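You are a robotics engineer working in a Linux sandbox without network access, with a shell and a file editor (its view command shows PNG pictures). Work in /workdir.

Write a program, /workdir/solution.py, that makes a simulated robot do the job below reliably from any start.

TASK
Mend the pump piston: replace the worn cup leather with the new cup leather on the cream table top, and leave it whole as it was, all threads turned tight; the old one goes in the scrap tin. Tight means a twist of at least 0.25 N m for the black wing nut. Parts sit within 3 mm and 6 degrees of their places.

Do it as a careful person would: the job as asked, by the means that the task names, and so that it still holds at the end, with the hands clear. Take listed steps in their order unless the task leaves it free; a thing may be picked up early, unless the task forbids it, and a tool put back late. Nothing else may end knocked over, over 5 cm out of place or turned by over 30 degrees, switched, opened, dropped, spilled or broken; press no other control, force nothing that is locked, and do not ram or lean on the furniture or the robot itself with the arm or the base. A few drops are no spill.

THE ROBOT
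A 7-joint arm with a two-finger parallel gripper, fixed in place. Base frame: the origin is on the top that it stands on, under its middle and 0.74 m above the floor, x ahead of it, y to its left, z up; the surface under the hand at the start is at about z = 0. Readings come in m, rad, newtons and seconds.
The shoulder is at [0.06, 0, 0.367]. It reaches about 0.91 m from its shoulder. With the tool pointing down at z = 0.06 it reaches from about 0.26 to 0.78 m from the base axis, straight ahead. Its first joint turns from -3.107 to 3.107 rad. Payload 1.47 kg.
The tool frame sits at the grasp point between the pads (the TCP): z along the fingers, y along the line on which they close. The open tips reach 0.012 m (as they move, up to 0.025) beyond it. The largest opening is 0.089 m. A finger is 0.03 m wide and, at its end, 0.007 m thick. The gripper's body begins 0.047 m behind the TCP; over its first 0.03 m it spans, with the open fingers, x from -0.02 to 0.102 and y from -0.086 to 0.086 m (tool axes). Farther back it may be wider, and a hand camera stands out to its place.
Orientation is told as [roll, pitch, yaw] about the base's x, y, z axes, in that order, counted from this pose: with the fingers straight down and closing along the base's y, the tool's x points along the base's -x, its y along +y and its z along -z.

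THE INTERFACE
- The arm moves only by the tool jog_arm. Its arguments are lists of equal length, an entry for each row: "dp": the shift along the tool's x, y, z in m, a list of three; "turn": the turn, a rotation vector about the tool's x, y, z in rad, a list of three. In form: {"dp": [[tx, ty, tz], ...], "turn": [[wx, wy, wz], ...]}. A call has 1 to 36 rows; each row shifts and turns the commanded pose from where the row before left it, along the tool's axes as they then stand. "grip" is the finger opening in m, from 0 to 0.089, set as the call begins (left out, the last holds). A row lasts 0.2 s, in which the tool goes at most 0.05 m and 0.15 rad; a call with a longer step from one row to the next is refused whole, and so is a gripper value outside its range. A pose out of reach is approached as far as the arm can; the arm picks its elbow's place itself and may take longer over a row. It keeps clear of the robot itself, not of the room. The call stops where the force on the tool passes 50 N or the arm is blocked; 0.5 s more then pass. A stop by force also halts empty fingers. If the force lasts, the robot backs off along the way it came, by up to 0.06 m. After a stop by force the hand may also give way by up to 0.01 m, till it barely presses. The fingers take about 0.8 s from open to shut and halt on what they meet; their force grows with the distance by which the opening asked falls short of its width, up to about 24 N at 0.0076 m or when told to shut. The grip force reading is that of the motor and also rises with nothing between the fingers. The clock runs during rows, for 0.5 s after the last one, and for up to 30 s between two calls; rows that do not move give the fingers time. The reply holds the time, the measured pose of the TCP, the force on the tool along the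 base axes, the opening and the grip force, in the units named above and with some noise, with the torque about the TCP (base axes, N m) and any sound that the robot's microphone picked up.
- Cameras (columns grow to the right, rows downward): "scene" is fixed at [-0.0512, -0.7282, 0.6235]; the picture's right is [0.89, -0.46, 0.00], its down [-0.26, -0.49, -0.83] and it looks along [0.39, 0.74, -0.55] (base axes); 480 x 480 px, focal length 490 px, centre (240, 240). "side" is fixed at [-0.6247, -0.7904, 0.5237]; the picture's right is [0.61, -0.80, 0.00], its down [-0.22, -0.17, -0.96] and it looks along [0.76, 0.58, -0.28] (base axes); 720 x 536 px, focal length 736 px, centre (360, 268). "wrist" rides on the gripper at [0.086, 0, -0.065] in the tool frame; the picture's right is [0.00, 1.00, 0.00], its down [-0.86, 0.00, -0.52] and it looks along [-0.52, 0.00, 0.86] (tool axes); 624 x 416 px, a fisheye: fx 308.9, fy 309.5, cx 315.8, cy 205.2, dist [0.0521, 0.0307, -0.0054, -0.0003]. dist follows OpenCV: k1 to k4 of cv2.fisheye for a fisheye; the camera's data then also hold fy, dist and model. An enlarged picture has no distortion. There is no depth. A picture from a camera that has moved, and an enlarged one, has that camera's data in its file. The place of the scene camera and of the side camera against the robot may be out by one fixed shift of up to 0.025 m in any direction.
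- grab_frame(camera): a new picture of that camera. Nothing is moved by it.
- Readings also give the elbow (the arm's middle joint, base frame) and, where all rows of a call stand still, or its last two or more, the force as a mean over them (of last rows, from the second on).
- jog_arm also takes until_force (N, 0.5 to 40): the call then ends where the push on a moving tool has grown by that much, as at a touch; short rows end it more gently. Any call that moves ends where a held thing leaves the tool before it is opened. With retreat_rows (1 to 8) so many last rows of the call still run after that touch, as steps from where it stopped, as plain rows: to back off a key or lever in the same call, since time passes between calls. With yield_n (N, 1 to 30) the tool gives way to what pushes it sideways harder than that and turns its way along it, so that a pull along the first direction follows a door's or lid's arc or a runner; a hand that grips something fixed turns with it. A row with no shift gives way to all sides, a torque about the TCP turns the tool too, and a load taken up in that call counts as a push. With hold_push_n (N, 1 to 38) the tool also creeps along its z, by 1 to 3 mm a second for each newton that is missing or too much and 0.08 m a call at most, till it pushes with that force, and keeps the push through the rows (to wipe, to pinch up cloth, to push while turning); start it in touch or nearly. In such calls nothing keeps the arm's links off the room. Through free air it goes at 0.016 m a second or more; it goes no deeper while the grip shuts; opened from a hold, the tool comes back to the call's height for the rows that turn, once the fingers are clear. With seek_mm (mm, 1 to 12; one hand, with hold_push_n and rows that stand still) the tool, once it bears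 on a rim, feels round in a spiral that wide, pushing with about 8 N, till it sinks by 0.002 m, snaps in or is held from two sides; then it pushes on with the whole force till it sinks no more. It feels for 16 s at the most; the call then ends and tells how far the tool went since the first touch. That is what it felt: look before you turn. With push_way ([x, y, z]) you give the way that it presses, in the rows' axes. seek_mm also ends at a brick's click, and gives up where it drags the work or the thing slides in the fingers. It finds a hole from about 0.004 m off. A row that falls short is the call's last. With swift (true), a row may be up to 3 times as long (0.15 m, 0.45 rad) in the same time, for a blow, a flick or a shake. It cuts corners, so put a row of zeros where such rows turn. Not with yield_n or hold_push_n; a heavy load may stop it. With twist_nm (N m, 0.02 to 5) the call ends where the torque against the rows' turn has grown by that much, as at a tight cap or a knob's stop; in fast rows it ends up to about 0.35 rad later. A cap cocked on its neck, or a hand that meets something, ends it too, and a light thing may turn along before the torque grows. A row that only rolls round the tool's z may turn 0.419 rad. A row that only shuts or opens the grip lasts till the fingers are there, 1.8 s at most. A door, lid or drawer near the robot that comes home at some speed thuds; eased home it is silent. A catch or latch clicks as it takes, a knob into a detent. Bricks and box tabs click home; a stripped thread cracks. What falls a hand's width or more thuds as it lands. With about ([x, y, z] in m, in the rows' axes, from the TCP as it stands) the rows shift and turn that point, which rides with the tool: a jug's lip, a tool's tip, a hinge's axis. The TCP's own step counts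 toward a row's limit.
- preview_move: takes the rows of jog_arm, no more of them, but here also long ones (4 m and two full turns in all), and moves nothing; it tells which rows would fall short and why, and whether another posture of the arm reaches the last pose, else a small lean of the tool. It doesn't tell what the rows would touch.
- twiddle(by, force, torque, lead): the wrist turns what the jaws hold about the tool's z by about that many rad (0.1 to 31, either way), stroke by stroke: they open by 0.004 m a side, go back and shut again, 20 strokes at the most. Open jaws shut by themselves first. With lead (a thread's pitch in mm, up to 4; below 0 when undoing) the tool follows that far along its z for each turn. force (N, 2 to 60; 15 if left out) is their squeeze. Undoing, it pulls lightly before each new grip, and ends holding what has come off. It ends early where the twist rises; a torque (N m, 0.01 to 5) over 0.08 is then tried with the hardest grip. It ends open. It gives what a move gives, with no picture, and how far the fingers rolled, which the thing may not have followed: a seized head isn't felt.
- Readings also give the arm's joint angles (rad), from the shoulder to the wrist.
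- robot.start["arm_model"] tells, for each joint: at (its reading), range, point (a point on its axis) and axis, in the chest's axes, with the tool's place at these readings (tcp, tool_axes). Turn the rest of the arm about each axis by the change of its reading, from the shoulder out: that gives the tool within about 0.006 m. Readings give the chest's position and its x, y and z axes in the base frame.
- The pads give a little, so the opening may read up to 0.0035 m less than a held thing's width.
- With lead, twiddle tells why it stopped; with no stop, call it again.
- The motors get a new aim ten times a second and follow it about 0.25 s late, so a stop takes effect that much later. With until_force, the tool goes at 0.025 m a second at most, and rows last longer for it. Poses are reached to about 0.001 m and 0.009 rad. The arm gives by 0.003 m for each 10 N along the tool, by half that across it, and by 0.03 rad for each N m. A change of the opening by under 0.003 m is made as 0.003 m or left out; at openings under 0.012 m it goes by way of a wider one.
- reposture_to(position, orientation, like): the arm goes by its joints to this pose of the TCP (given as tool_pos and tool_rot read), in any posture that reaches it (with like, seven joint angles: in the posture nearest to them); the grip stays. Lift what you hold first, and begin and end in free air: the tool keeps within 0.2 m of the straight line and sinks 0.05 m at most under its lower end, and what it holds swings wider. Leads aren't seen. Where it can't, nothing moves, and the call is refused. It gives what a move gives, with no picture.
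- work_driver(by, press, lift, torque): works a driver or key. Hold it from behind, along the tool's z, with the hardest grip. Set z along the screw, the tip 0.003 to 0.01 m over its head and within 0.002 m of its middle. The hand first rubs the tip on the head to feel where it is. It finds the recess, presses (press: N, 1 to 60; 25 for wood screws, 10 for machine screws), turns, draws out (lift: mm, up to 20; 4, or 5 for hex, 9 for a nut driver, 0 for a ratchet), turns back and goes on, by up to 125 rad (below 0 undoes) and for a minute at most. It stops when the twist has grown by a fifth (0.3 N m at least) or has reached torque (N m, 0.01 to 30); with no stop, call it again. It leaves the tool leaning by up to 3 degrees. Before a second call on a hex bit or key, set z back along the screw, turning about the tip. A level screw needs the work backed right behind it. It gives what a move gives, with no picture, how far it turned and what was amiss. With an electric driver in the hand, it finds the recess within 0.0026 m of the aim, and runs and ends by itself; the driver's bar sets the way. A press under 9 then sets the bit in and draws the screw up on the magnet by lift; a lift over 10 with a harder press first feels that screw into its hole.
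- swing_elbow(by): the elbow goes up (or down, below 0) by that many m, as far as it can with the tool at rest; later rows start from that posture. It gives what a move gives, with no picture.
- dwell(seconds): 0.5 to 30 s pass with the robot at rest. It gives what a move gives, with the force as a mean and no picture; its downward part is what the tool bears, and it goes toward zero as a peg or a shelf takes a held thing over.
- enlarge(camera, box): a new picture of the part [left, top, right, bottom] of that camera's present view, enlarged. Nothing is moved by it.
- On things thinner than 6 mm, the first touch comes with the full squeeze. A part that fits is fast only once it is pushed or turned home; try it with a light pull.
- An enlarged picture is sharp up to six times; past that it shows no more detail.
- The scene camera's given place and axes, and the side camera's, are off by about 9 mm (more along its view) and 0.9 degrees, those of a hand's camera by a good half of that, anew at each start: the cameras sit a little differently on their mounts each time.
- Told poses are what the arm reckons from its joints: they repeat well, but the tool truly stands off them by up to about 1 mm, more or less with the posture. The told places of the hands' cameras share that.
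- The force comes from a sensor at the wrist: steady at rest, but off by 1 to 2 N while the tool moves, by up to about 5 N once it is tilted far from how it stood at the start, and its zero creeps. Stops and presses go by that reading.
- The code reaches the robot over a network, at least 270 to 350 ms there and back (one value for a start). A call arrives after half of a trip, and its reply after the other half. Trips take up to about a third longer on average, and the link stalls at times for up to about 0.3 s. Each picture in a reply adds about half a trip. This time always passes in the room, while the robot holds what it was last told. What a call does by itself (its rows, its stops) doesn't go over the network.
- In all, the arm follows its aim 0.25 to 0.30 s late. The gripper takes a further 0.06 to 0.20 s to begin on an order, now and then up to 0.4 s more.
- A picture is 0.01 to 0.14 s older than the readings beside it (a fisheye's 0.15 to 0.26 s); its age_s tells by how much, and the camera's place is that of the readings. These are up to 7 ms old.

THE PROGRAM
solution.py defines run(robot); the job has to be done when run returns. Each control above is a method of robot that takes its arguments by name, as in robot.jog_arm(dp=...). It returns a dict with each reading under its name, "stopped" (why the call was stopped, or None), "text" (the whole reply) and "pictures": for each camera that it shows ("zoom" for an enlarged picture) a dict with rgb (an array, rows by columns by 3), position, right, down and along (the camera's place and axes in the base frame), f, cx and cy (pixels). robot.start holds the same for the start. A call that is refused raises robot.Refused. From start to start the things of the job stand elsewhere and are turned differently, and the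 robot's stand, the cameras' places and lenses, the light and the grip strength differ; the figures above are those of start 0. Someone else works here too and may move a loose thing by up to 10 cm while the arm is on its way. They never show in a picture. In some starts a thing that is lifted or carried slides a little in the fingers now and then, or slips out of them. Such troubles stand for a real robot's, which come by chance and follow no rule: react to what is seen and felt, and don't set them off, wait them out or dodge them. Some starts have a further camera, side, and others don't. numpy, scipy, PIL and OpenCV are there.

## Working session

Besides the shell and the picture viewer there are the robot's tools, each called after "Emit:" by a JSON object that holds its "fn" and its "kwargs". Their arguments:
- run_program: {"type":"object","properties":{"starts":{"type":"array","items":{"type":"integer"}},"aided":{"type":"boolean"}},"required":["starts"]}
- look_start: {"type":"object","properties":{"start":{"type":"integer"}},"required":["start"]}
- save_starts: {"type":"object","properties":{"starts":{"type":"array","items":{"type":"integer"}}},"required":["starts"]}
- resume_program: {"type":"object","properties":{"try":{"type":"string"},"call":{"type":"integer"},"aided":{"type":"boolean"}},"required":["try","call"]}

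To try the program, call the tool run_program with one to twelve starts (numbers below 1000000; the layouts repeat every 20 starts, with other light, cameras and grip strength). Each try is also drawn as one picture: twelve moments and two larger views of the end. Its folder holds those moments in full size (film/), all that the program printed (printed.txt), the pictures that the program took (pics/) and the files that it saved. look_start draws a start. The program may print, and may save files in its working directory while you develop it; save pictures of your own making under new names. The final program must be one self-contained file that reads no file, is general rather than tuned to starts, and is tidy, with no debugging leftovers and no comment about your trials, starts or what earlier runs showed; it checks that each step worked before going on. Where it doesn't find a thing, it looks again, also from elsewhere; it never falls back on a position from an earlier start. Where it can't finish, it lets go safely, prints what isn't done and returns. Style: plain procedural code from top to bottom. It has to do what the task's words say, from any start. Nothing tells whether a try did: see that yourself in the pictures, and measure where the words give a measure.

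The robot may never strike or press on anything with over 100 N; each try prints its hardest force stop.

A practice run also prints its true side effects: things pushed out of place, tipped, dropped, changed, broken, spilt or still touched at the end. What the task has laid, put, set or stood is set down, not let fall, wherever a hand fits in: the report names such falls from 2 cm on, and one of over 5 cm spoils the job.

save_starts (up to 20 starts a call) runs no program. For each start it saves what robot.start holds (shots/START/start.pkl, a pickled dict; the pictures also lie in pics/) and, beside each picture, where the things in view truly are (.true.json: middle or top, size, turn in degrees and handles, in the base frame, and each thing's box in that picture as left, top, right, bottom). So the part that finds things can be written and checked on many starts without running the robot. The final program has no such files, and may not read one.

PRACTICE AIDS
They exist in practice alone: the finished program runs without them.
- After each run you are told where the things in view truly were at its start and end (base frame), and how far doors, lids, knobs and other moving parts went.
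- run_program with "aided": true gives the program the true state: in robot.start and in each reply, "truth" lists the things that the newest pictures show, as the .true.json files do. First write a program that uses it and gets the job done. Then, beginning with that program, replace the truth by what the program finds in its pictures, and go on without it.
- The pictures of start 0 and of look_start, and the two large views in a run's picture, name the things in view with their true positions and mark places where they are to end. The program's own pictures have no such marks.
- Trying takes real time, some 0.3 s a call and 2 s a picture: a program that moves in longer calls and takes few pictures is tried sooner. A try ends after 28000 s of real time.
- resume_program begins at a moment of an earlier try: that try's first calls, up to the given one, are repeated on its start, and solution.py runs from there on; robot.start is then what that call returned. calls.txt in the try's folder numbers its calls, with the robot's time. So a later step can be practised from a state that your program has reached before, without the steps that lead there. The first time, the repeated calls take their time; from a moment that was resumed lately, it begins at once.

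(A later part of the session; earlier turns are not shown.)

Emit:
{"fn": "run_program", "kwargs": {"starts": [265,270,271,272,273,274,277,278,279,280,282,289]}}

```text
start 265: the program ran to its end; ended at 742 s after 342 calls; force stops 0; side effects: none; picture: runs/044_start265/film.png
truly, at the start (base frame, m): valve cage middle [0.34, 0.35, 0.028], turned -90.0 degrees; cup leather middle [0.245, 0.155, 0.008], turned -36.0 degrees; brass spacer middle [0.34, 0.35, 0.057], turned -90.0 degrees; cup leather middle [0.34, 0.35, 0.077], turned -90.0 degrees; iron keeper middle [0.34, 0.35, 0.086], turned -90.0 degrees; black wing nut middle [0.34, 0.35, 0.108], turned -90.0 degrees; worn cup leather middle [0.34, 0.35, 0.048], turned -90.0 degrees; scrap tin top [0.332, 0.659, 0.004], turned -92.0 degrees; pump barrel middle [0.64, -0.05, 0.13], turned -90.0 degrees; tallow pot middle [0.34, -0.08, 0.031], turned -90.0 degrees; pump piston leaflet middle [0.552, 0.405, 0.133], turned -102.0 degrees
truly, at the end (base frame, m): valve cage middle [0.34, 0.35, 0.028], turned -90.0 degrees; cup leather middle [0.34, 0.35, 0.047], turned -116.0 degrees; brass spacer middle [0.341, 0.35, 0.057], turned -89.0 degrees; cup leather middle [0.34, 0.35, 0.077], turned -92.0 degrees; iron keeper middle [0.341, 0.35, 0.086], turned -122.0 degrees; black wing nut middle [0.34, 0.35, 0.108], turned -72.0 degrees; worn cup leather middle [0.333, 0.661, 0.012], turned -29.0 degrees; scrap tin top [0.332, 0.659, 0.004], turned -92.0 degrees; pump piston leaflet middle [0.552, 0.405, 0.133], turned -102.0 degrees; scrap tin middle [0.332, 0.659, 0.018], turned -92.0 degrees
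The piston is mended.
t 741.9

start 270: the program ran to its end; ended at 724 s after 334 calls; force stops 0; side effects: none; picture: runs/044_start270/film.png
truly, at the start (base frame, m): valve cage middle [0.4, -0.39, 0.028], turned -180.0 degrees; cup leather middle [0.3, -0.366, 0.008], turned 83.0 degrees; brass spacer middle [0.4, -0.39, 0.057], turned -180.0 degrees; cup leather middle [0.4, -0.39, 0.077], turned -180.0 degrees; iron keeper middle [0.4, -0.39, 0.086], turned -180.0 degrees; black wing nut middle [0.4, -0.39, 0.108], turned -180.0 degrees; worn cup leather middle [0.4, -0.39, 0.048], turned -180.0 degrees; scrap tin top [0.633, -0.266, 0.004], turned -155.0 degrees; pump piston leaflet middle [0.491, -0.628, 0.133], turned 177.0 degrees; scrap tin middle [0.633, -0.266, 0.018], turned -155.0 degrees
truly, at the end (base frame, m): valve cage middle [0.4, -0.39, 0.028], turned -180.0 degrees; cup leather middle [0.4, -0.389, 0.047], turned -85.0 degrees; brass spacer middle [0.401, -0.39, 0.057], turned 177.0 degrees; cup leather middle [0.4, -0.39, 0.077], turned -179.0 degrees; iron keeper middle [0.401, -0.39, 0.086], turned 176.0 degrees; black wing nut middle [0.4, -0.39, 0.108], turned -167.0 degrees; worn cup leather middle [0.633, -0.265, 0.012], turned -83.0 degrees; scrap tin top [0.633, -0.266, 0.004], turned -155.0 degrees; pump piston leaflet middle [0.491, -0.628, 0.133], turned 177.0 degrees; scrap tin middle [0.633, -0.266, 0.018], turned -155.0 degrees
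The piston is mended.
t 723.9

start 271: the program ran to its end; ended at 791 s after 342 calls; force stops 0; side effects: none; picture: runs/044_start271/film.png
truly, at the start (base frame, m): valve cage middle [0.3, -0.39, 0.028], turned -180.0 degrees; cup leather middle [0.079, -0.373, 0.008], turned -171.0 degrees; brass spacer middle [0.3, -0.39, 0.057], turned -180.0 degrees; cup leather middle [0.3, -0.39, 0.077], turned -180.0 degrees; iron keeper middle [0.3, -0.39, 0.086], turned -180.0 degrees; black wing nut middle [0.3, -0.39, 0.108], turned -180.0 degrees; worn cup leather middle [0.3, -0.39, 0.048], turned -180.0 degrees; scrap tin top [0.613, -0.286, 0.004], turned 143.0 degrees; scrap tin middle [0.613, -0.286, 0.018], turned 143.0 degrees
truly, at the end (base frame, m): valve cage middle [0.3, -0.39, 0.028], turned 180.0 degrees; cup leather middle [0.3, -0.389, 0.047], turned -136.0 degrees; brass spacer middle [0.3, -0.39, 0.057], turned 179.0 degrees; cup leather middle [0.301, -0.39, 0.077], turned 173.0 degrees; iron keeper middle [0.301, -0.389, 0.086], turned 167.0 degrees; black wing nut middle [0.3, -0.39, 0.108], turned -170.0 degrees; worn cup leather middle [0.615, -0.285, 0.012], turned -9.0 degrees; scrap tin top [0.613, -0.286, 0.004], turned 143.0 degrees; pump piston leaflet middle [0.441, -0.642, 0.133], turned 167.0 degrees
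The piston is mended.
t 791.1

start 272: the program ran to its end; ended at 731 s after 320 calls; force stops 0; side effects: none; picture: runs/044_start272/film.png
truly, at the start (base frame, m): valve cage middle [0.3, -0.39, 0.028], turned -180.0 degrees; cup leather middle [0.357, -0.48, 0.008], turned -62.0 degrees; brass spacer middle [0.3, -0.39, 0.057], turned -180.0 degrees; cup leather middle [0.3, -0.39, 0.077], turned -180.0 degrees; iron keeper middle [0.3, -0.39, 0.086], turned -180.0 degrees; black wing nut middle [0.3, -0.39, 0.108], turned -180.0 degrees; worn cup leather middle [0.3, -0.39, 0.048], turned -180.0 degrees; scrap tin top [0.592, -0.356, 0.004], turned 151.0 degrees; tallow pot middle [-0.13, -0.39, 0.031], turned 180.0 degrees; pump barrel middle [-0.1, -0.69, 0.13], turned 180.0 degrees
truly, at the end (base frame, m): valve cage middle [0.3, -0.39, 0.028], turned -180.0 degrees; cup leather middle [0.299, -0.39, 0.047], turned 81.0 degrees; brass spacer middle [0.301, -0.39, 0.057], turned 180.0 degrees; cup leather middle [0.3, -0.39, 0.077], turned 177.0 degrees; iron keeper middle [0.3, -0.391, 0.086], turned 179.0 degrees; black wing nut middle [0.3, -0.39, 0.108], turned 171.0 degrees; worn cup leather middle [0.592, -0.356, 0.012], turned -126.0 degrees; scrap tin top [0.592, -0.356, 0.004], turned 151.0 degrees; pump piston leaflet middle [0.505, -0.656, 0.133], turned -179.0 degrees; scrap tin middle [0.592, -0.356, 0.018], turned 151.0 degrees
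The piston is mended.
t 731.2

start 273: the program ran to its end; ended at 745 s after 333 calls; force stops 0; side effects: none; picture: runs/044_start273/film.png
truly, at the start (base frame, m): valve cage middle [0.4, -0.39, 0.028], turned -180.0 degrees; cup leather middle [0.148, -0.436, 0.008], turned 37.0 degrees; brass spacer middle [0.4, -0.39, 0.057], turned -180.0 degrees; cup leather middle [0.4, -0.39, 0.077], turned -180.0 degrees; iron keeper middle [0.4, -0.39, 0.086], turned -180.0 degrees; black wing nut middle [0.4, -0.39, 0.108], turned -180.0 degrees; worn cup leather middle [0.4, -0.39, 0.048], turned -180.0 degrees; scrap tin top [0.685, -0.261, 0.004], turned -158.0 degrees; tallow pot middle [-0.03, -0.39, 0.031], turned 180.0 degrees; pump barrel middle [0.0, -0.69, 0.13], turned 180.0 degrees
truly, at the end (base frame, m): valve cage middle [0.4, -0.39, 0.028], turned 180.0 degrees; cup leather middle [0.4, -0.39, 0.047], turned -23.0 degrees; brass spacer middle [0.4, -0.39, 0.057], turned 176.0 degrees; cup leather middle [0.4, -0.389, 0.077], turned -180.0 degrees; iron keeper middle [0.4, -0.39, 0.086], turned 177.0 degrees; black wing nut middle [0.4, -0.39, 0.108], turned 177.0 degrees; worn cup leather middle [0.686, -0.261, 0.012], turned -80.0 degrees; scrap tin top [0.685, -0.261, 0.004], turned -158.0 degrees; pump piston leaflet middle [0.614, -0.652, 0.133], turned -168.0 degrees; scrap tin middle [0.685, -0.261, 0.018], turned -158.0 degrees
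The piston is mended.
t 744.7

start 274: the program ran to its end; ended at 773 s after 338 calls; force stops 0; side effects: none; picture: runs/044_start274/film.png
truly, at the start (base frame, m): valve cage middle [0.629, -0.078, 0.028], turned -45.0 degrees; cup leather middle [0.812, -0.117, 0.008], turned -83.0 degrees; brass spacer middle [0.629, -0.078, 0.057], turned -45.0 degrees; cup leather middle [0.629, -0.078, 0.077], turned -45.0 degrees; iron keeper middle [0.629, -0.078, 0.086], turned -45.0 degrees; black wing nut middle [0.629, -0.078, 0.108], turned -45.0 degrees; worn cup leather middle [0.629, -0.078, 0.048], turned -45.0 degrees; scrap tin top [0.325, 0.162, 0.004], turned -16.0 degrees; pump piston leaflet middle [0.647, 0.21, 0.133], turned -32.0 degrees; scrap tin middle [0.325, 0.162, 0.018], turned -16.0 degrees
truly, at the end (base frame, m): valve cage middle [0.629, -0.078, 0.028], turned -45.0 degrees; cup leather middle [0.629, -0.078, 0.047], turned -174.0 degrees; brass spacer middle [0.629, -0.077, 0.057], turned -46.0 degrees; cup leather middle [0.63, -0.078, 0.077], turned -25.0 degrees; iron keeper middle [0.629, -0.077, 0.086], turned -46.0 degrees; black wing nut middle [0.629, -0.078, 0.108], turned 54.0 degrees; worn cup leather middle [0.326, 0.162, 0.012], turned 103.0 degrees; scrap tin top [0.325, 0.162, 0.004], turned -16.0 degrees; pump piston leaflet middle [0.647, 0.21, 0.133], turned -32.0 degrees
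The piston is mended.
t 772.6

start 277: the program ran to its end; ended at 800 s after 356 calls; force stops 0; side effects: none; picture: runs/044_start277/film.png
truly, at the start (base frame, m): valve cage middle [0.39, -0.1, 0.028], turned -90.0 degrees; cup leather middle [0.457, -0.101, 0.008], turned -149.0 degrees; brass spacer middle [0.39, -0.1, 0.057], turned -90.0 degrees; cup leather middle [0.39, -0.1, 0.077], turned -90.0 degrees; iron keeper middle [0.39, -0.1, 0.086], turned -90.0 degrees; black wing nut middle [0.39, -0.1, 0.108], turned -90.0 degrees; worn cup leather middle [0.39, -0.1, 0.048], turned -90.0 degrees; scrap tin top [0.269, 0.151, 0.004], turned -82.0 degrees; pump piston leaflet middle [0.619, 0.067, 0.133], turned -93.0 degrees; tallow pot middle [0.39, -0.53, 0.031], turned -90.0 degrees
truly, at the end (base frame, m): valve cage middle [0.39, -0.1, 0.028], turned -90.0 degrees; cup leather middle [0.39, -0.1, 0.047], turned 119.0 degrees; brass spacer middle [0.39, -0.101, 0.057], turned -92.0 degrees; cup leather middle [0.39, -0.1, 0.077], turned -95.0 degrees; iron keeper middle [0.39, -0.1, 0.086], turned 140.0 degrees; black wing nut middle [0.39, -0.1, 0.108], turned 48.0 degrees; worn cup leather middle [0.269, 0.152, 0.012], turned 48.0 degrees; scrap tin top [0.269, 0.152, 0.004], turned -82.0 degrees; pump piston leaflet middle [0.619, 0.067, 0.133], turned -93.0 degrees; scrap tin middle [0.269, 0.152, 0.018], turned -82.0 degrees
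The piston is mended.
t 799.9

start 278: the program ran to its end; ended at 710 s after 325 calls; force stops 0; side effects: none; picture: runs/044_start278/film.png
truly, at the start (base frame, m): valve cage middle [0.35, -0.34, 0.028], turned -180.0 degrees; cup leather middle [0.235, -0.097, 0.008], turned -2.0 degrees; brass spacer middle [0.35, -0.34, 0.057], turned -180.0 degrees; cup leather middle [0.35, -0.34, 0.077], turned -180.0 degrees; iron keeper middle [0.35, -0.34, 0.086], turned -180.0 degrees; black wing nut middle [0.35, -0.34, 0.108], turned -180.0 degrees; worn cup leather middle [0.35, -0.34, 0.048], turned -180.0 degrees; scrap tin top [0.678, -0.26, 0.004], turned -151.0 degrees; pump piston leaflet middle [0.486, -0.605, 0.133], turned -169.0 degrees
truly, at the end (base frame, m): valve cage middle [0.35, -0.34, 0.028], turned 180.0 degrees; cup leather middle [0.351, -0.341, 0.047], turned -110.0 degrees; brass spacer middle [0.35, -0.341, 0.057], turned 176.0 degrees; cup leather middle [0.35, -0.34, 0.077], turned -179.0 degrees; iron keeper middle [0.351, -0.34, 0.086], turned 175.0 degrees; black wing nut middle [0.35, -0.34, 0.108], turned -168.0 degrees; worn cup leather middle [0.679, -0.259, 0.012], turned -72.0 degrees; scrap tin top [0.678, -0.26, 0.004], turned -151.0 degrees; pump piston leaflet middle [0.486, -0.605, 0.133], turned -169.0 degrees
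The piston is mended.
t 710.1

start 279: the program ran to its end; ended at 816 s after 383 calls; force stops 0; side effects: none; picture: runs/044_start279/film.png
truly, at the start (base frame, m): valve cage middle [0.29, -0.25, 0.028], turned -90.0 degrees; cup leather middle [0.24, -0.432, 0.008], turned 115.0 degrees; brass spacer middle [0.29, -0.25, 0.057], turned -90.0 degrees; cup leather middle [0.29, -0.25, 0.077], turned -90.0 degrees; iron keeper middle [0.29, -0.25, 0.086], turned -90.0 degrees; black wing nut middle [0.29, -0.25, 0.108], turned -90.0 degrees; worn cup leather middle [0.29, -0.25, 0.048], turned -90.0 degrees; scrap tin top [0.217, 0.085, 0.004], turned -63.0 degrees; pump piston leaflet middle [0.522, -0.244, 0.133], turned -98.0 degrees
truly, at the end (base frame, m): valve cage middle [0.29, -0.25, 0.028], turned -91.0 degrees; cup leather middle [0.29, -0.249, 0.047], turned 45.0 degrees; brass spacer middle [0.291, -0.25, 0.057], turned -97.0 degrees; cup leather middle [0.29, -0.251, 0.077], turned -85.0 degrees; iron keeper middle [0.291, -0.25, 0.086], turned -64.0 degrees; black wing nut middle [0.29, -0.25, 0.108], turned -10.0 degrees; worn cup leather middle [0.219, 0.084, 0.012], turned 59.0 degrees; scrap tin top [0.217, 0.085, 0.004], turned -63.0 degrees; pump piston leaflet middle [0.522, -0.244, 0.133], turned -98.0 degrees
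The piston is mended.
t 816.2

start 280: the program ran to its end; ended at 754 s after 342 calls; force stops 0; side effects: none; picture: runs/044_start280/film.png
truly, at the start (base frame, m): valve cage middle [0.34, -0.25, 0.028], turned -90.0 degrees; cup leather middle [0.221, -0.172, 0.008], turned 17.0 degrees; brass spacer middle [0.34, -0.25, 0.057], turned -90.0 degrees; cup leather middle [0.34, -0.25, 0.077], turned -90.0 degrees; iron keeper middle [0.34, -0.25, 0.086], turned -90.0 degrees; black wing nut middle [0.34, -0.25, 0.108], turned -90.0 degrees; worn cup leather middle [0.34, -0.25, 0.048], turned -90.0 degrees; scrap tin top [0.242, 0.02, 0.004], turned -86.0 degrees; pump piston leaflet middle [0.555, -0.252, 0.133], turned -97.0 degrees
truly, at the end (base frame, m): valve cage middle [0.34, -0.25, 0.028], turned -90.0 degrees; cup leather middle [0.34, -0.251, 0.047], turned -69.0 degrees; brass spacer middle [0.34, -0.251, 0.057], turned -87.0 degrees; cup leather middle [0.34, -0.25, 0.077], turned -92.0 degrees; iron keeper middle [0.341, -0.25, 0.086], turned -117.0 degrees; black wing nut middle [0.34, -0.25, 0.108], turned 19.0 degrees; worn cup leather middle [0.243, 0.02, 0.012], turned 46.0 degrees; scrap tin top [0.242, 0.02, 0.004], turned -86.0 degrees; pump piston leaflet middle [0.555, -0.252, 0.133], turned -97.0 degrees; scrap tin middle [0.242, 0.02, 0.018], turned -86.0 degrees
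The piston is mended.
t 753.6

start 282: the program ran to its end; ended at 747 s after 332 calls; force stops 0; side effects: none; picture: runs/044_start282/film.png
truly, at the start (base frame, m): valve cage middle [0.134, -0.276, 0.028], turned -135.0 degrees; cup leather middle [0.229, -0.119, 0.008], turned 87.0 degrees; brass spacer middle [0.134, -0.276, 0.057], turned -135.0 degrees; cup leather middle [0.134, -0.276, 0.077], turned -135.0 degrees; iron keeper middle [0.134, -0.276, 0.086], turned -135.0 degrees; black wing nut middle [0.134, -0.276, 0.108], turned -135.0 degrees; worn cup leather middle [0.134, -0.276, 0.048], turned -135.0 degrees; scrap tin top [0.328, 0.055, 0.004], turned -131.0 degrees; pump piston leaflet middle [0.309, -0.44, 0.133], turned -134.0 degrees
truly, at the end (base frame, m): valve cage middle [0.134, -0.276, 0.028], turned -135.0 degrees; cup leather middle [0.134, -0.276, 0.047], turned -42.0 degrees; brass spacer middle [0.134, -0.275, 0.057], turned -57.0 degrees; cup leather middle [0.134, -0.276, 0.077], turned -132.0 degrees; iron keeper middle [0.135, -0.276, 0.086], turned -144.0 degrees; black wing nut middle [0.134, -0.276, 0.108], turned -11.0 degrees; worn cup leather middle [0.33, 0.054, 0.012], turned 19.0 degrees; scrap tin top [0.328, 0.055, 0.004], turned -131.0 degrees; pump piston leaflet middle [0.309, -0.44, 0.133], turned -134.0 degrees
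The piston is mended.
t 746.5

start 289: the program ran to its end; ended at 807 s after 345 calls; force stops 0; side effects: none; picture: runs/044_start289/film.png
truly, at the start (base frame, m): valve cage middle [0.559, 0.007, 0.028], turned -135.0 degrees; cup leather middle [0.474, -0.1, 0.008], turned -78.0 degrees; brass spacer middle [0.559, 0.007, 0.057], turned -135.0 degrees; cup leather middle [0.559, 0.007, 0.077], turned -135.0 degrees; iron keeper middle [0.559, 0.007, 0.086], turned -135.0 degrees; black wing nut middle [0.559, 0.007, 0.108], turned -135.0 degrees; worn cup leather middle [0.559, 0.007, 0.048], turned -135.0 degrees; scrap tin top [0.697, 0.257, 0.004], turned -134.0 degrees
truly, at the end (base frame, m): valve cage middle [0.559, 0.007, 0.028], turned -135.0 degrees; cup leather middle [0.559, 0.007, 0.047], turned -137.0 degrees; brass spacer middle [0.559, 0.008, 0.057], turned -137.0 degrees; cup leather middle [0.559, 0.006, 0.077], turned -152.0 degrees; iron keeper middle [0.559, 0.007, 0.086], turned -159.0 degrees; black wing nut middle [0.559, 0.007, 0.108], turned -118.0 degrees; worn cup leather middle [0.696, 0.258, 0.012], turned -67.0 degrees; scrap tin top [0.697, 0.257, 0.004], turned -134.0 degrees; pump piston leaflet middle [0.866, 0.022, 0.133], turned -128.0 degrees; scrap tin middle [0.697, 0.257, 0.018], turned -134.0 degrees
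The piston is mended.
t 807.0
```

```bash
cd /workdir && ls && ls dev && cat dev/build.sh && wc -l dev/main.py solution.py && python3 dev/summ.py 044
```

```text
__pycache__
dev
pics
runs
shots
solution.py
start0
base.py
brief.py
build.sh
build_resume.sh
build_tip.sh
data.py
drops.py
fk.py
harness.py
harness2.py
harness3.py
harness4.py
lg.sh
logger.py
main.py
main_v1.py
main_v2.py
main_v3.py
main_v4.py
main_v5.py
main_v6.py
main_v7.py
main_v8.py
main_v9.py
mont.py
motion.py
offline.py
strip.py
summ.py
surveys.py
t_fill.py
t_fill2.py
tilts.py
vis.py
#!/bin/bash
cd /workdir
{ cat dev/main.py; echo; echo "_TRACED = '''bring locate look_at look_on_rod grip_stance pick_up check_grip take_hold set_down park put_in_tin slide_onto_rod unscrew screw_on start_thread tighten nut_lifts measure_piston sightings candidates free_spot stop_safely'''.split()"; cat dev/logger.py; } > solution.py
python3 -m py_compile solution.py && wc -l dev/main.py
  1158 dev/main.py
  1230 solution.py
  2388 total
044_start265 seeks 4 | #246 !pick_up ironv; #249 !look_at ironv 
044_start270 seeks 4 | #178 !pick_up newv; #181 !look_at newv 
044_start271 seeks 3 | #180 DROP newv; #180 heard: thud; #180 !slide_onto_rod newv; #182 !look_at newv; #193 DROP newv; #193 !slide_onto_rod newv; #195 !look_on_rod newv; #195 !look_at newv; #202 !pick_up newv; #212 slid newv x4 z-4 a0.10 
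044_start272 seeks 4 |  
044_start273 seeks 4 | #201 DROP brassv; #201 heard: thud 
044_start274 seeks 2 | #185 !slide_onto_rod newv 
044_start277 seeks 5 | #259 !pick_up wingv; #262 !look_at wingv 
044_start278 seeks 4 |  
044_start279 seeks 2 | #160 DROP brass^; #161 !set_down brass^; #161 !park brass^; #229 DROP brassv; #229 heard: thud; #229 !slide_onto_rod brassv; #250 DROP brassv; #250 heard: thud; #250 !slide_onto_rod brassv 
044_start280 seeks 4 | #237 !pick_up ironv; #240 !look_at ironv 
044_start282 seeks 4 | #198 !pick_up brassv; #201 !look_at brassv 
044_start289 seeks 6 | #115 DROP iron^; #154 DROP brass^ 
```

```bash
cd /workdir && sed -n 1,420p dev/main.py
```

```text
"""Mend the pump piston: take it apart, swap the worn cup leather for the new one and screw it together again.

All things are found with the wrist camera: roughly by colour, then exactly by fitting their outlines.
A hand pose is a TCP position, a heading (where the camera side points) and a lean (fingers toward that side).
"""
from types import SimpleNamespace

import cv2
import numpy as np
from scipy.optimize import least_squares, minimize
from scipy.spatial.transform import Rotation

UP = np.array([0.0, 0.0, 1.0])
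FLAT = np.array([1.0, 1.0, 0.0])
DOWNWARD = np.diag([-1.0, 1.0, -1.0])
SHOULDER = np.array([0.06, 0.0, 0.0])
WRIST = 0.247           # from the TCP back to the wrist
REST = [0.0] * 6

CARRY = 0.18            # TCP height at which a held part clears the rod
HIGH = 0.32             # TCP height that clears everything on the table
NEARBY = 0.63           # within this distance of the shoulder the hand moves at full speed
ROD_TOP = 0.112
THREAD_START = 0.108    # height of the nut's foot where its thread takes
HALF_PITCH = 0.000875
HUB_FLAT = np.pi / 8    # the hub has flats at this angle to the wings
TIGHT = 0.7             # N m
TIN_FLOOR = 0.004
CREAM = 0.24            # how much yellower than grey the table is, on a log scale
WIDE = 0.072            # finger opening that clears every part
LEANS = (-0.45, -0.3, -0.15, 0.0, 0.15, 0.3, 0.45)
LEAN_RANGE = (-0.45, 1.0)   # the hand clears the table between these
STEEP = 0.6             # past this lean the hand has to point straight away from the base
SURVEYS = [(0.42, (-1.35, -0.72, -0.09, 0.54, 1.17)), (0.52, (-1.9, -1.05, -0.4, 0.25, 0.9, 1.7))]

st = SimpleNamespace()


class Unfinished(Exception):
    """A step could not be done."""


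# ---------------------------------------------------------------- the things

def turned(*rings):
    """Corner points of a round convex solid with the given (radius, height) rings."""
    a = np.linspace(0, 2 * np.pi, 48, endpoint=False)
    return np.vstack([np.c_[r * np.cos(a), r * np.sin(a), np.full_like(a, z)] for r, z in rings])


def slab(x, y, corner, z):
    """Corner points of a level rectangle with round corners."""
    a = np.linspace(0, 2 * np.pi, 24, endpoint=False) + np.pi / 24
    return np.c_[np.sign(np.cos(a)) * (x - corner) + corner * np.cos(a),
                 np.sign(np.sin(a)) * (y - corner) + corner * np.sin(a), np.full_like(a, z)]


def solid_thing(name, height, radius, from_above, from_below=(), pattern=()):
    """A thing's shape is a list of convex solids, the nearer ones first: one list for each end it is seen from.
    Its place is its foot, under its middle; it lies turned by yaw from a resting pose."""
    views = [[solid - height / 2 * UP for solid in solids] for solids in (from_above, from_below or from_above)]
    return SimpleNamespace(name=name, height=height, radius=radius, views=views, pattern=pattern,
                           place=None, yaw=0.0, rest=np.eye(3))


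def part(name, shape, colour, width, held, tips, seat, rests):
    """A loose part: its width free and in the grip, the finger tips' height over its foot, its seat on the rod,
    and the (tilt, roll) poses in which it can lie. A pattern is a list of rings: colour, height, inner and outer
    radius, share of the ring in that colour."""
    height = max(solid[:, 2].max() for solid in shape[0])
    pattern = [(colour, 0.8 * height, 0.0, max(width / 2, 0.014), 0.6), ('ground', 0, 0.038, 0.046, 1)]
    item = solid_thing(name, height, 0.028, *shape, pattern)
    vars(item).update(colour=colour, width=width, held=held, tips=tips, seat=seat, rests=rests, fallen=False)
    return item


def disc_shape(height, groove=None):
    """A chamfered disc with a bore, and perhaps a groove between two heights."""
    def face(z):
        return [turned((0.0066, z)), turned((0.0215, z))]

    if groove is None:
        body = [turned((0.0215, 0), (0.0235, 0.002), (0.0235, height - 0.002), (0.0215, height))]
        return face(height) + body, face(0) + body
    low, high = turned((0.0235, groove[0])), turned((0.0235, groove[1]))
    lower = turned((0.0215, 0), (0.0235, 0.002), (0.0235, groove[0]))
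    upper = turned((0.0235, groove[1]), (0.0235, height - 0.002), (0.0215, height))
    return face(height) + [upper, low, lower], face(0) + [lower, high, upper]


def make_things():
    """The shapes, colours and grips of the piston, its parts and the tin."""
    wing = np.array([(x, y, z) for y in (-0.003, 0.003)
                     for x, z in [(0.011, 0.002), (0.027, 0.0063), (0.028, 0.0165), (0.023, 0.019), (0.011, 0.012)]])
    wings, hub = [wing, wing * [-1, 1, 1]], turned((0.0115, 0.012), (0.0115, 0))
    nut = [turned((0.0063, 0.012)), *wings, hub], [turned((0.0063, 0)), hub, *wings]
    wall = turned((0.028, 0.015), (0.028, 0.003), (0.025, 0))
    cup = [turned((0.0066, 0.004)), turned((0.0255, 0.015)), wall], [turned((0.0066, 0)), turned((0.025, 0)), wall]
    side, over = (np.pi / 2, 0), (np.pi, 0)
    st.nut = part('wing nut', nut, 'black', 0.022, 0.0212, 0.0028, 0.098,
                  [(np.pi / 2, 0.3), (np.pi / 2, -0.3), (2.45, 0), over])
    st.keeper = part('iron keeper', disc_shape(0.024), 'grey', 0.046, 0.0458, 0.0135, 0.074, [side])
    st.upper = part('upper leather', cup, 'tan', 0.056, 0.051, 0.006, 0.070, [side, over])
    st.spacer = part('brass spacer', disc_shape(0.026, (0.009, 0.015)), 'brass', 0.046, 0.0458, 0.0135, 0.044,
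                     [side, over])
    st.worn = part('worn leather', cup, 'dark', 0.056, 0.051, 0.007, 0.040, [side, over])
    st.new = part('new leather', cup, 'tan', 0.056, 0.051, 0.007, 0.040, [side, over])
    st.parts = [st.nut, st.keeper, st.upper, st.spacer, st.worn, st.new]
    st.tin = solid_thing('scrap tin', 0.035, 0.08, [slab(0.062, 0.052, 0.009, 0.035), slab(0.065, 0.055, 0.012, 0.035)],
                         pattern=[('red', 0.02, 0, 0.064, 0.95), ('table', 0, 0.095, 0.105, 1)])
    stack = [turned((0.005, 0.112), (0.006, 0.111)), *[solid + st.nut.seat * UP for solid in (*wings, hub)],
             turned((0.0215, 0.098)), turned((0.0235, 0.096)), turned((0.028, 0.085), (0.028, 0.0725)),
             turned((0.028, 0.055), (0.028, 0.0425)), turned((0.026, 0.04), (0.026, 0.018))]
    st.piston = solid_thing('piston', 0.18, 0.028, stack,
                            pattern=[('green', 0.016, 0.028, 0.04, 0.5), ('tan', 0.08, 0.02, 0.03, 0.15),
                                     ('grey', 0.1, 0, 0.02, 0.8), ('table', 0, 0.08, 0.09, 0.9)])


def half_height(thing, axes):
    """How far a thing's middle is above its lowest point when it lies along these axes."""
    return -min((solid @ axes[2]).min() for solid in thing.views[0])


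def tilt(item):
    return np.arccos(np.clip(item.rest[2, 2], -1, 1))


# ---------------------------------------------------------------- geometry and motion

def wrap(angle, period=2 * np.pi):
    return (angle + period / 2) % period - period / 2


def rotation(vector):
    return Rotation.from_rotvec(vector).as_matrix()


def apart(a, b):
    """Level distance."""
    return np.linalg.norm((a - b)[..., :2], axis=-1)


def azimuth(point):
    return np.arctan2(point[..., 1] - SHOULDER[1], point[..., 0] - SHOULDER[0])


def around(angle, radius, z):
    return SHOULDER + [radius * np.cos(angle), radius * np.sin(angle), z]


def at_height(point, z):
    return point * FLAT + z * UP


def hand_axes(heading, lean=0.0):
    """The tool's axes, as columns."""
    return rotation((heading + np.pi) * UP) @ DOWNWARD @ rotation([0, lean, 0])


def tips_beyond(opening):
    """How far the finger tips reach past the TCP; they swing on an arc."""
    return np.sqrt(0.055 ** 2 - (opening / 2 - 0.009) ** 2) - 0.03


def hand_spheres(opening):
    """The hand as spheres: x, y, z in the tool's axes and radius."""
    half, tips = opening / 2, tips_beyond(opening)
    finger = [(0.01, half + 0.004, tips - 0.005, 0.005), (-0.01, half + 0.004, tips - 0.005, 0.005),
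              (0.008, half + 0.008, tips - 0.03, 0.009), (-0.008, half + 0.008, tips - 0.03, 0.009),
              (0, half + 0.024, -0.045, 0.018), (0, 0.05, -0.075, 0.026), (0.08, 0.02, -0.07, 0.024)]
    return np.array([*finger, *(np.array(finger) * [1, -1, 1, 1]), (0.04, 0, -0.075, 0.028),
                     (0, 0, -0.12, 0.045), (0, 0, -0.2, 0.055)])


def note(reply):
    """Keep the readings of a reply; tell whether the call ran to its end."""
    st.reply = reply
    st.pos = np.array(reply['tool_pos'])
    st.axes = Rotation.from_euler('xyz', reply['tool_rot']).as_matrix() @ DOWNWARD
    st.opening = reply['gripper_width']
    roughly = azimuth(st.pos) - reply['joint angles'][6]
    st.heading = roughly + wrap(np.arctan2(st.axes[0, 1], -st.axes[1, 1]) - roughly)
    st.lean = np.arctan2(st.axes[2, 0], -st.axes[2, 2])
    return not reply.get('stopped')


def jog(rows, **options):
    """Run rows of [shift, turn] in the tool's axes."""
    rows = np.array(rows, float)
    for first in range(0, len(rows), 36):
        some = rows[first:first + 36]
        if not note(st.robot.jog_arm(dp=some[:, :3].tolist(), turn=some[:, 3:].tolist(), **options)):
            return False
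    return True


def jog_warily(rows, **options):
    """Run rows by feel, and step back from whatever stops them."""
    start = st.pos
    if jog(rows, until_force=10, **options):
        return True
    back = (start - st.pos) @ st.axes
    jog([[*(0.03 * back / max(np.linalg.norm(back), 0.03)), 0, 0, 0]])
    return False


def set_grip(opening):
    jog([REST] * 2, grip=opening)


def line_to(goal, shares):
    """Points of a nearly straight way to a goal; it keeps off the base and passes in front of it."""
    ends, straight = np.array([st.pos, goal]), st.pos + np.outer(shares, goal - st.pos)
    sides = np.interp(shares, [0, 1], azimuth(ends))
    least = np.interp(shares, [0, 1], np.minimum(apart(ends, SHOULDER), 0.32))
    return np.array([*map(around, sides, np.maximum(apart(straight, SHOULDER), least), straight[:, 2])])


def wound_up():
    """Tell whether the shoulder or the wrist has turned over, which leaves its joints little room."""
    joints = st.reply['joint angles']
    return abs(joints[2]) > 1.4 or abs(joints[4]) > 2.2 or joints[5] < -0.5


def lift_elbow():
    """Bring the elbow back up if it has wandered to one side."""
    side = azimuth(st.pos - WRIST * st.axes[:, 2])
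    if abs((st.reply['elbow'] - SHOULDER) @ [-np.sin(side), np.cos(side), 0]) > 0.12 and not wound_up():
        note(st.robot.swing_elbow(by=0.3))


def outreach(points, axes):
    """How far the hand stands out from the shoulder on its way through some poses, in each level direction."""
    spheres = hand_spheres(WIDE)
    centres = points[:, None] + spheres[:, :3] @ axes.transpose(0, 2, 1)
    return ((centres - SHOULDER) @ turned((1, 0)).T + spheres[:, 3:]).max((0, 1))


def rows_to(goal, heading, lean, step):
    """Rows that lead to a hand pose in shifts no longer than a step, and the hand's outreach on the way."""
    swings = st.heading - azimuth(st.pos), heading - azimuth(goal)
    slant = Rotation.from_matrix(hand_axes(st.heading, st.lean).T @ st.axes).as_rotvec()

    def poses(count):
        shares = np.linspace(0, 1, count + 1)
        points = line_to(goal, shares)
        headings = azimuth(points) + np.interp(shares, [0, 1], swings)
        leans = np.interp(shares, [0, 1], [st.lean, lean])
        return points, np.array([*map(hand_axes, headings, leans)]) @ rotation(np.outer(1 - shares, slant))

    def rows(points, axes):
        back = axes[:-1].transpose(0, 2, 1)
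        shifts = (back @ np.diff(points, axis=0)[..., None])[..., 0]
        return np.c_[shifts, Rotation.from_matrix(back @ axes[1:]).as_rotvec()]

    fine = rows(*poses(40))
    count = 40 * max(np.linalg.norm(fine[:, :3], axis=1).max() / step, np.linalg.norm(fine[:, 3:], axis=1).max() / 0.13)
    return [*rows(*poses(int(count) + 1)), REST], outreach(*poses(40))


def move(goal, heading=None, lean=None, step=0.04, **options):
    """Go to a hand pose, in shorter steps if the arm falls behind; tell whether nothing stopped the move.
    Farther out than it has been, where there may be a wall, the hand goes by feel."""
    heading = st.heading if heading is None else heading
    lean = st.lean if lean is None else lean
    for share in (1, 0.5, 0.25):
        rows, reach = rows_to(goal, heading, lean, share * step)
        wary = 'until_force' not in options and (reach > st.explored + 0.004).any()
        if not (jog_warily if wary else jog)(rows, **options):
            return False
        if np.linalg.norm(st.pos - goal) < 0.012:
            st.explored = np.maximum(st.explored, reach)
            break
        lift_elbow()
    return True


def settle(goal, heading, lean):
    """Take out what a longer move has left over."""
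    for _ in range(2):
        if np.linalg.norm(st.pos - goal) < 0.0007:
            return
        move(goal, heading, lean)


def feel_to(goal, heading=None, lean=None):
    """Go slowly toward a goal; tell whether something was touched."""
    return not move(goal, heading, lean, step=0.005, until_force=4)


def rise(z=CARRY):
    return st.pos[2] > z - 0.005 or move(at_height(st.pos, z))


def go_to_joints(joints):
    """Take the arm to the given joint angles; tell whether it found a way."""
    model = st.robot.start['arm_model']
    tcp, axes = np.array(model['tcp']), np.array(model['tool_axes']).T
    for k in reversed(range(7)):
        turn = rotation((joints[k] - model['at'][k]) * np.array(model['axis'][k]))
        tcp, axes = turn @ (tcp - model['point'][k]) + model['point'][k], turn @ axes
    try:
        return note(st.robot.reposture_to(position=(tcp + st.reply['chest position']).tolist(),
                                          orientation=Rotation.from_matrix(axes @ DOWNWARD).as_euler('xyz').tolist(),
                                          like=[float(angle) for angle in joints]))
    except st.robot.Refused:
        return False


def take_working_posture(side, most_swing=1.5):
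    """Go high up on one side of the base and straighten the arm, so that the wrist can roll far both ways.
    Where there is no direct way, the wrist turns back while it is unbent and the shoulder while it leans ahead."""
    swing = np.clip(st.heading - azimuth(st.pos), -most_swing, most_swing)
    working = [side, -0.2, 0, 2.0, 0, np.pi - 1.8, -swing]
    rise(HIGH)
    move(around(side, 0.42, 0.42), side + swing, 0.0)
    if go_to_joints(working):
        return
    forearm, _, hand = st.reply['joint angles'][4:]
    if abs(forearm) > np.pi / 2:
        go_to_joints([side, -0.4, 0, 2.3, forearm, 0, hand])
        go_to_joints([side, -0.4, 0, 2.3, 0, 0, -swing])
    else:
        go_to_joints([side, 0.35, 0, 1.35, 0, 1.9, -swing])
    go_to_joints(working)


def go_over(goal, heading, lean, **options):
    """Go to a pose over whatever is tall on the way; tell whether nothing stopped the move."""
    way = line_to(goal, np.linspace(0, 1, 30))
    between = way[(apart(way, st.pos) > 0.05) & (apart(way, goal) > 0.05) & (apart(way, st.rod) > 0.15)]
    if len(between) and free_space(between - 0.04 * UP).min() < 0.005 and min(st.pos[2], goal[2]) < HIGH - 0.01:
        if not (rise(HIGH) and move(at_height(goal, max(goal[2], HIGH)), heading, lean)):
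            return False
    return move(goal, heading, lean, **options)


def travel(goal, heading, lean=0.0, **options):
    """Go to a pose at carrying height or above, with the arm in a good posture; tell whether the hand got there."""
    rise()
    for again in (False, True):
        if again or wound_up():
            take_working_posture(azimuth(st.pos))
        if lean > STEEP:
            take_working_posture(azimuth(goal), 0.0)
        if not go_over(goal, heading, lean, **options):
            return False
        if not again:
            lift_elbow()
        if np.linalg.norm(st.pos - goal) < 0.012 and (again or lean > STEEP or not wound_up()):
            return True
    return False


# ---------------------------------------------------------------- pictures

def camera(pic, mount):
    """True place and axes of the wrist camera, given how it sits on its mount (shift and turn)."""
    axes = np.array([pic['right'], pic['down'], pic['along']]).T
    return pic['position'] + axes @ mount[:3], axes @ rotation(mount[3:])


def project(pic, points):
    """Where points show in a wrist picture, plain or enlarged."""
    eye, axes = camera(pic, st.mount)
    x, y, z = np.moveaxis((points - eye) @ axes, -1, 0)
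    if 'dist' in pic:
        side = np.hypot(x, y) + 1e-9
        angle = np.minimum(np.arctan2(side, z), 1.5)
        scale = angle * np.polyval([*pic['dist'][::-1], 1], angle ** 2) / side
    else:
        scale = 1 / np.maximum(z, 1e-3)
    return np.stack([pic['cx'] + pic['f'] * x * scale, pic['cy'] + pic.get('fy', pic['f']) * y * scale], -1)


def sample(image, pic, points):
    """What an image of a picture's size holds where the points show; zero outside it."""
    pixels = project(pic, points).astype(np.float32)
    values = cv2.remap(image, pixels.reshape(-1, pixels.shape[-2], 2), None, cv2.INTER_LINEAR)
    return values.reshape(pixels.shape[:-1] + image.shape[2:])


def picture():
    return st.robot.grab_frame(camera='wrist')['pictures']['wrist']


def close_up(point, radius):
    """An enlarged picture of the surroundings of a point."""
    lens = st.robot.start['pictures']['wrist']
    shift, axes = st.axes @ st.camera_shift, st.axes @ st.camera_axes
    now = dict(lens, position=st.pos + shift, right=axes[:, 0], down=axes[:, 1], along=axes[:, 2])
    pixels = project(now, point + radius * np.vstack([axes.T[:2], -axes.T[:2]]))
    size = np.array(lens['rgb'].shape[1::-1])
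    corners = np.r_[np.clip(pixels.min(0), 0, size - 40), np.clip(pixels.max(0), 40, size)]
    return st.robot.enlarge(camera='wrist', box=[int(v) for v in corners])['pictures']['zoom']


def tints(pic):
    """Redness, yellowness and lightness of each pixel, on a log scale."""
    log = np.log(cv2.GaussianBlur(pic['rgb'].astype(np.float32), (0, 0), 1.0) + 3)
    return np.dstack([log[..., 0] - log[..., 1], log[..., 1] - log[..., 2], log.mean(2)])


def learn_table_colour(pics):
    """Note the cream of the table top in the present light: it makes up most of what is bright near the base."""
    near = np.array([around(a, r, 0) for a in np.arange(-1.5, 1.3, 0.04) for r in np.arange(0.2, 0.52, 0.01)])
    red, yellow, light = np.vstack([sample(tints(pic), pic, near) for pic in pics]).T
    bright = light >= np.median(light[light > 1])
    st.table = np.median(red[bright]), np.median(yellow[bright])


def colours(pic):
    """Masks of the colours that matter, judged against the table's colour."""
    red, yellow, light = np.moveaxis(tints(pic), -1, 0)
    red, yellow = (red - st.table[0]) / CREAM, (yellow - st.table[1]) / CREAM
    cream = (abs(red) < 0.45) & (yellow > -0.33) & (yellow < 0.5)
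    light = light - (np.median(light[cream]) if cream.any() else 0)
    table = cream & (light > -1.1)
    scarlet = (red > 1.2) & (yellow < 0.4)
    masks = dict(table=table, thing=~table, red=scarlet, ground=table | scarlet,
```

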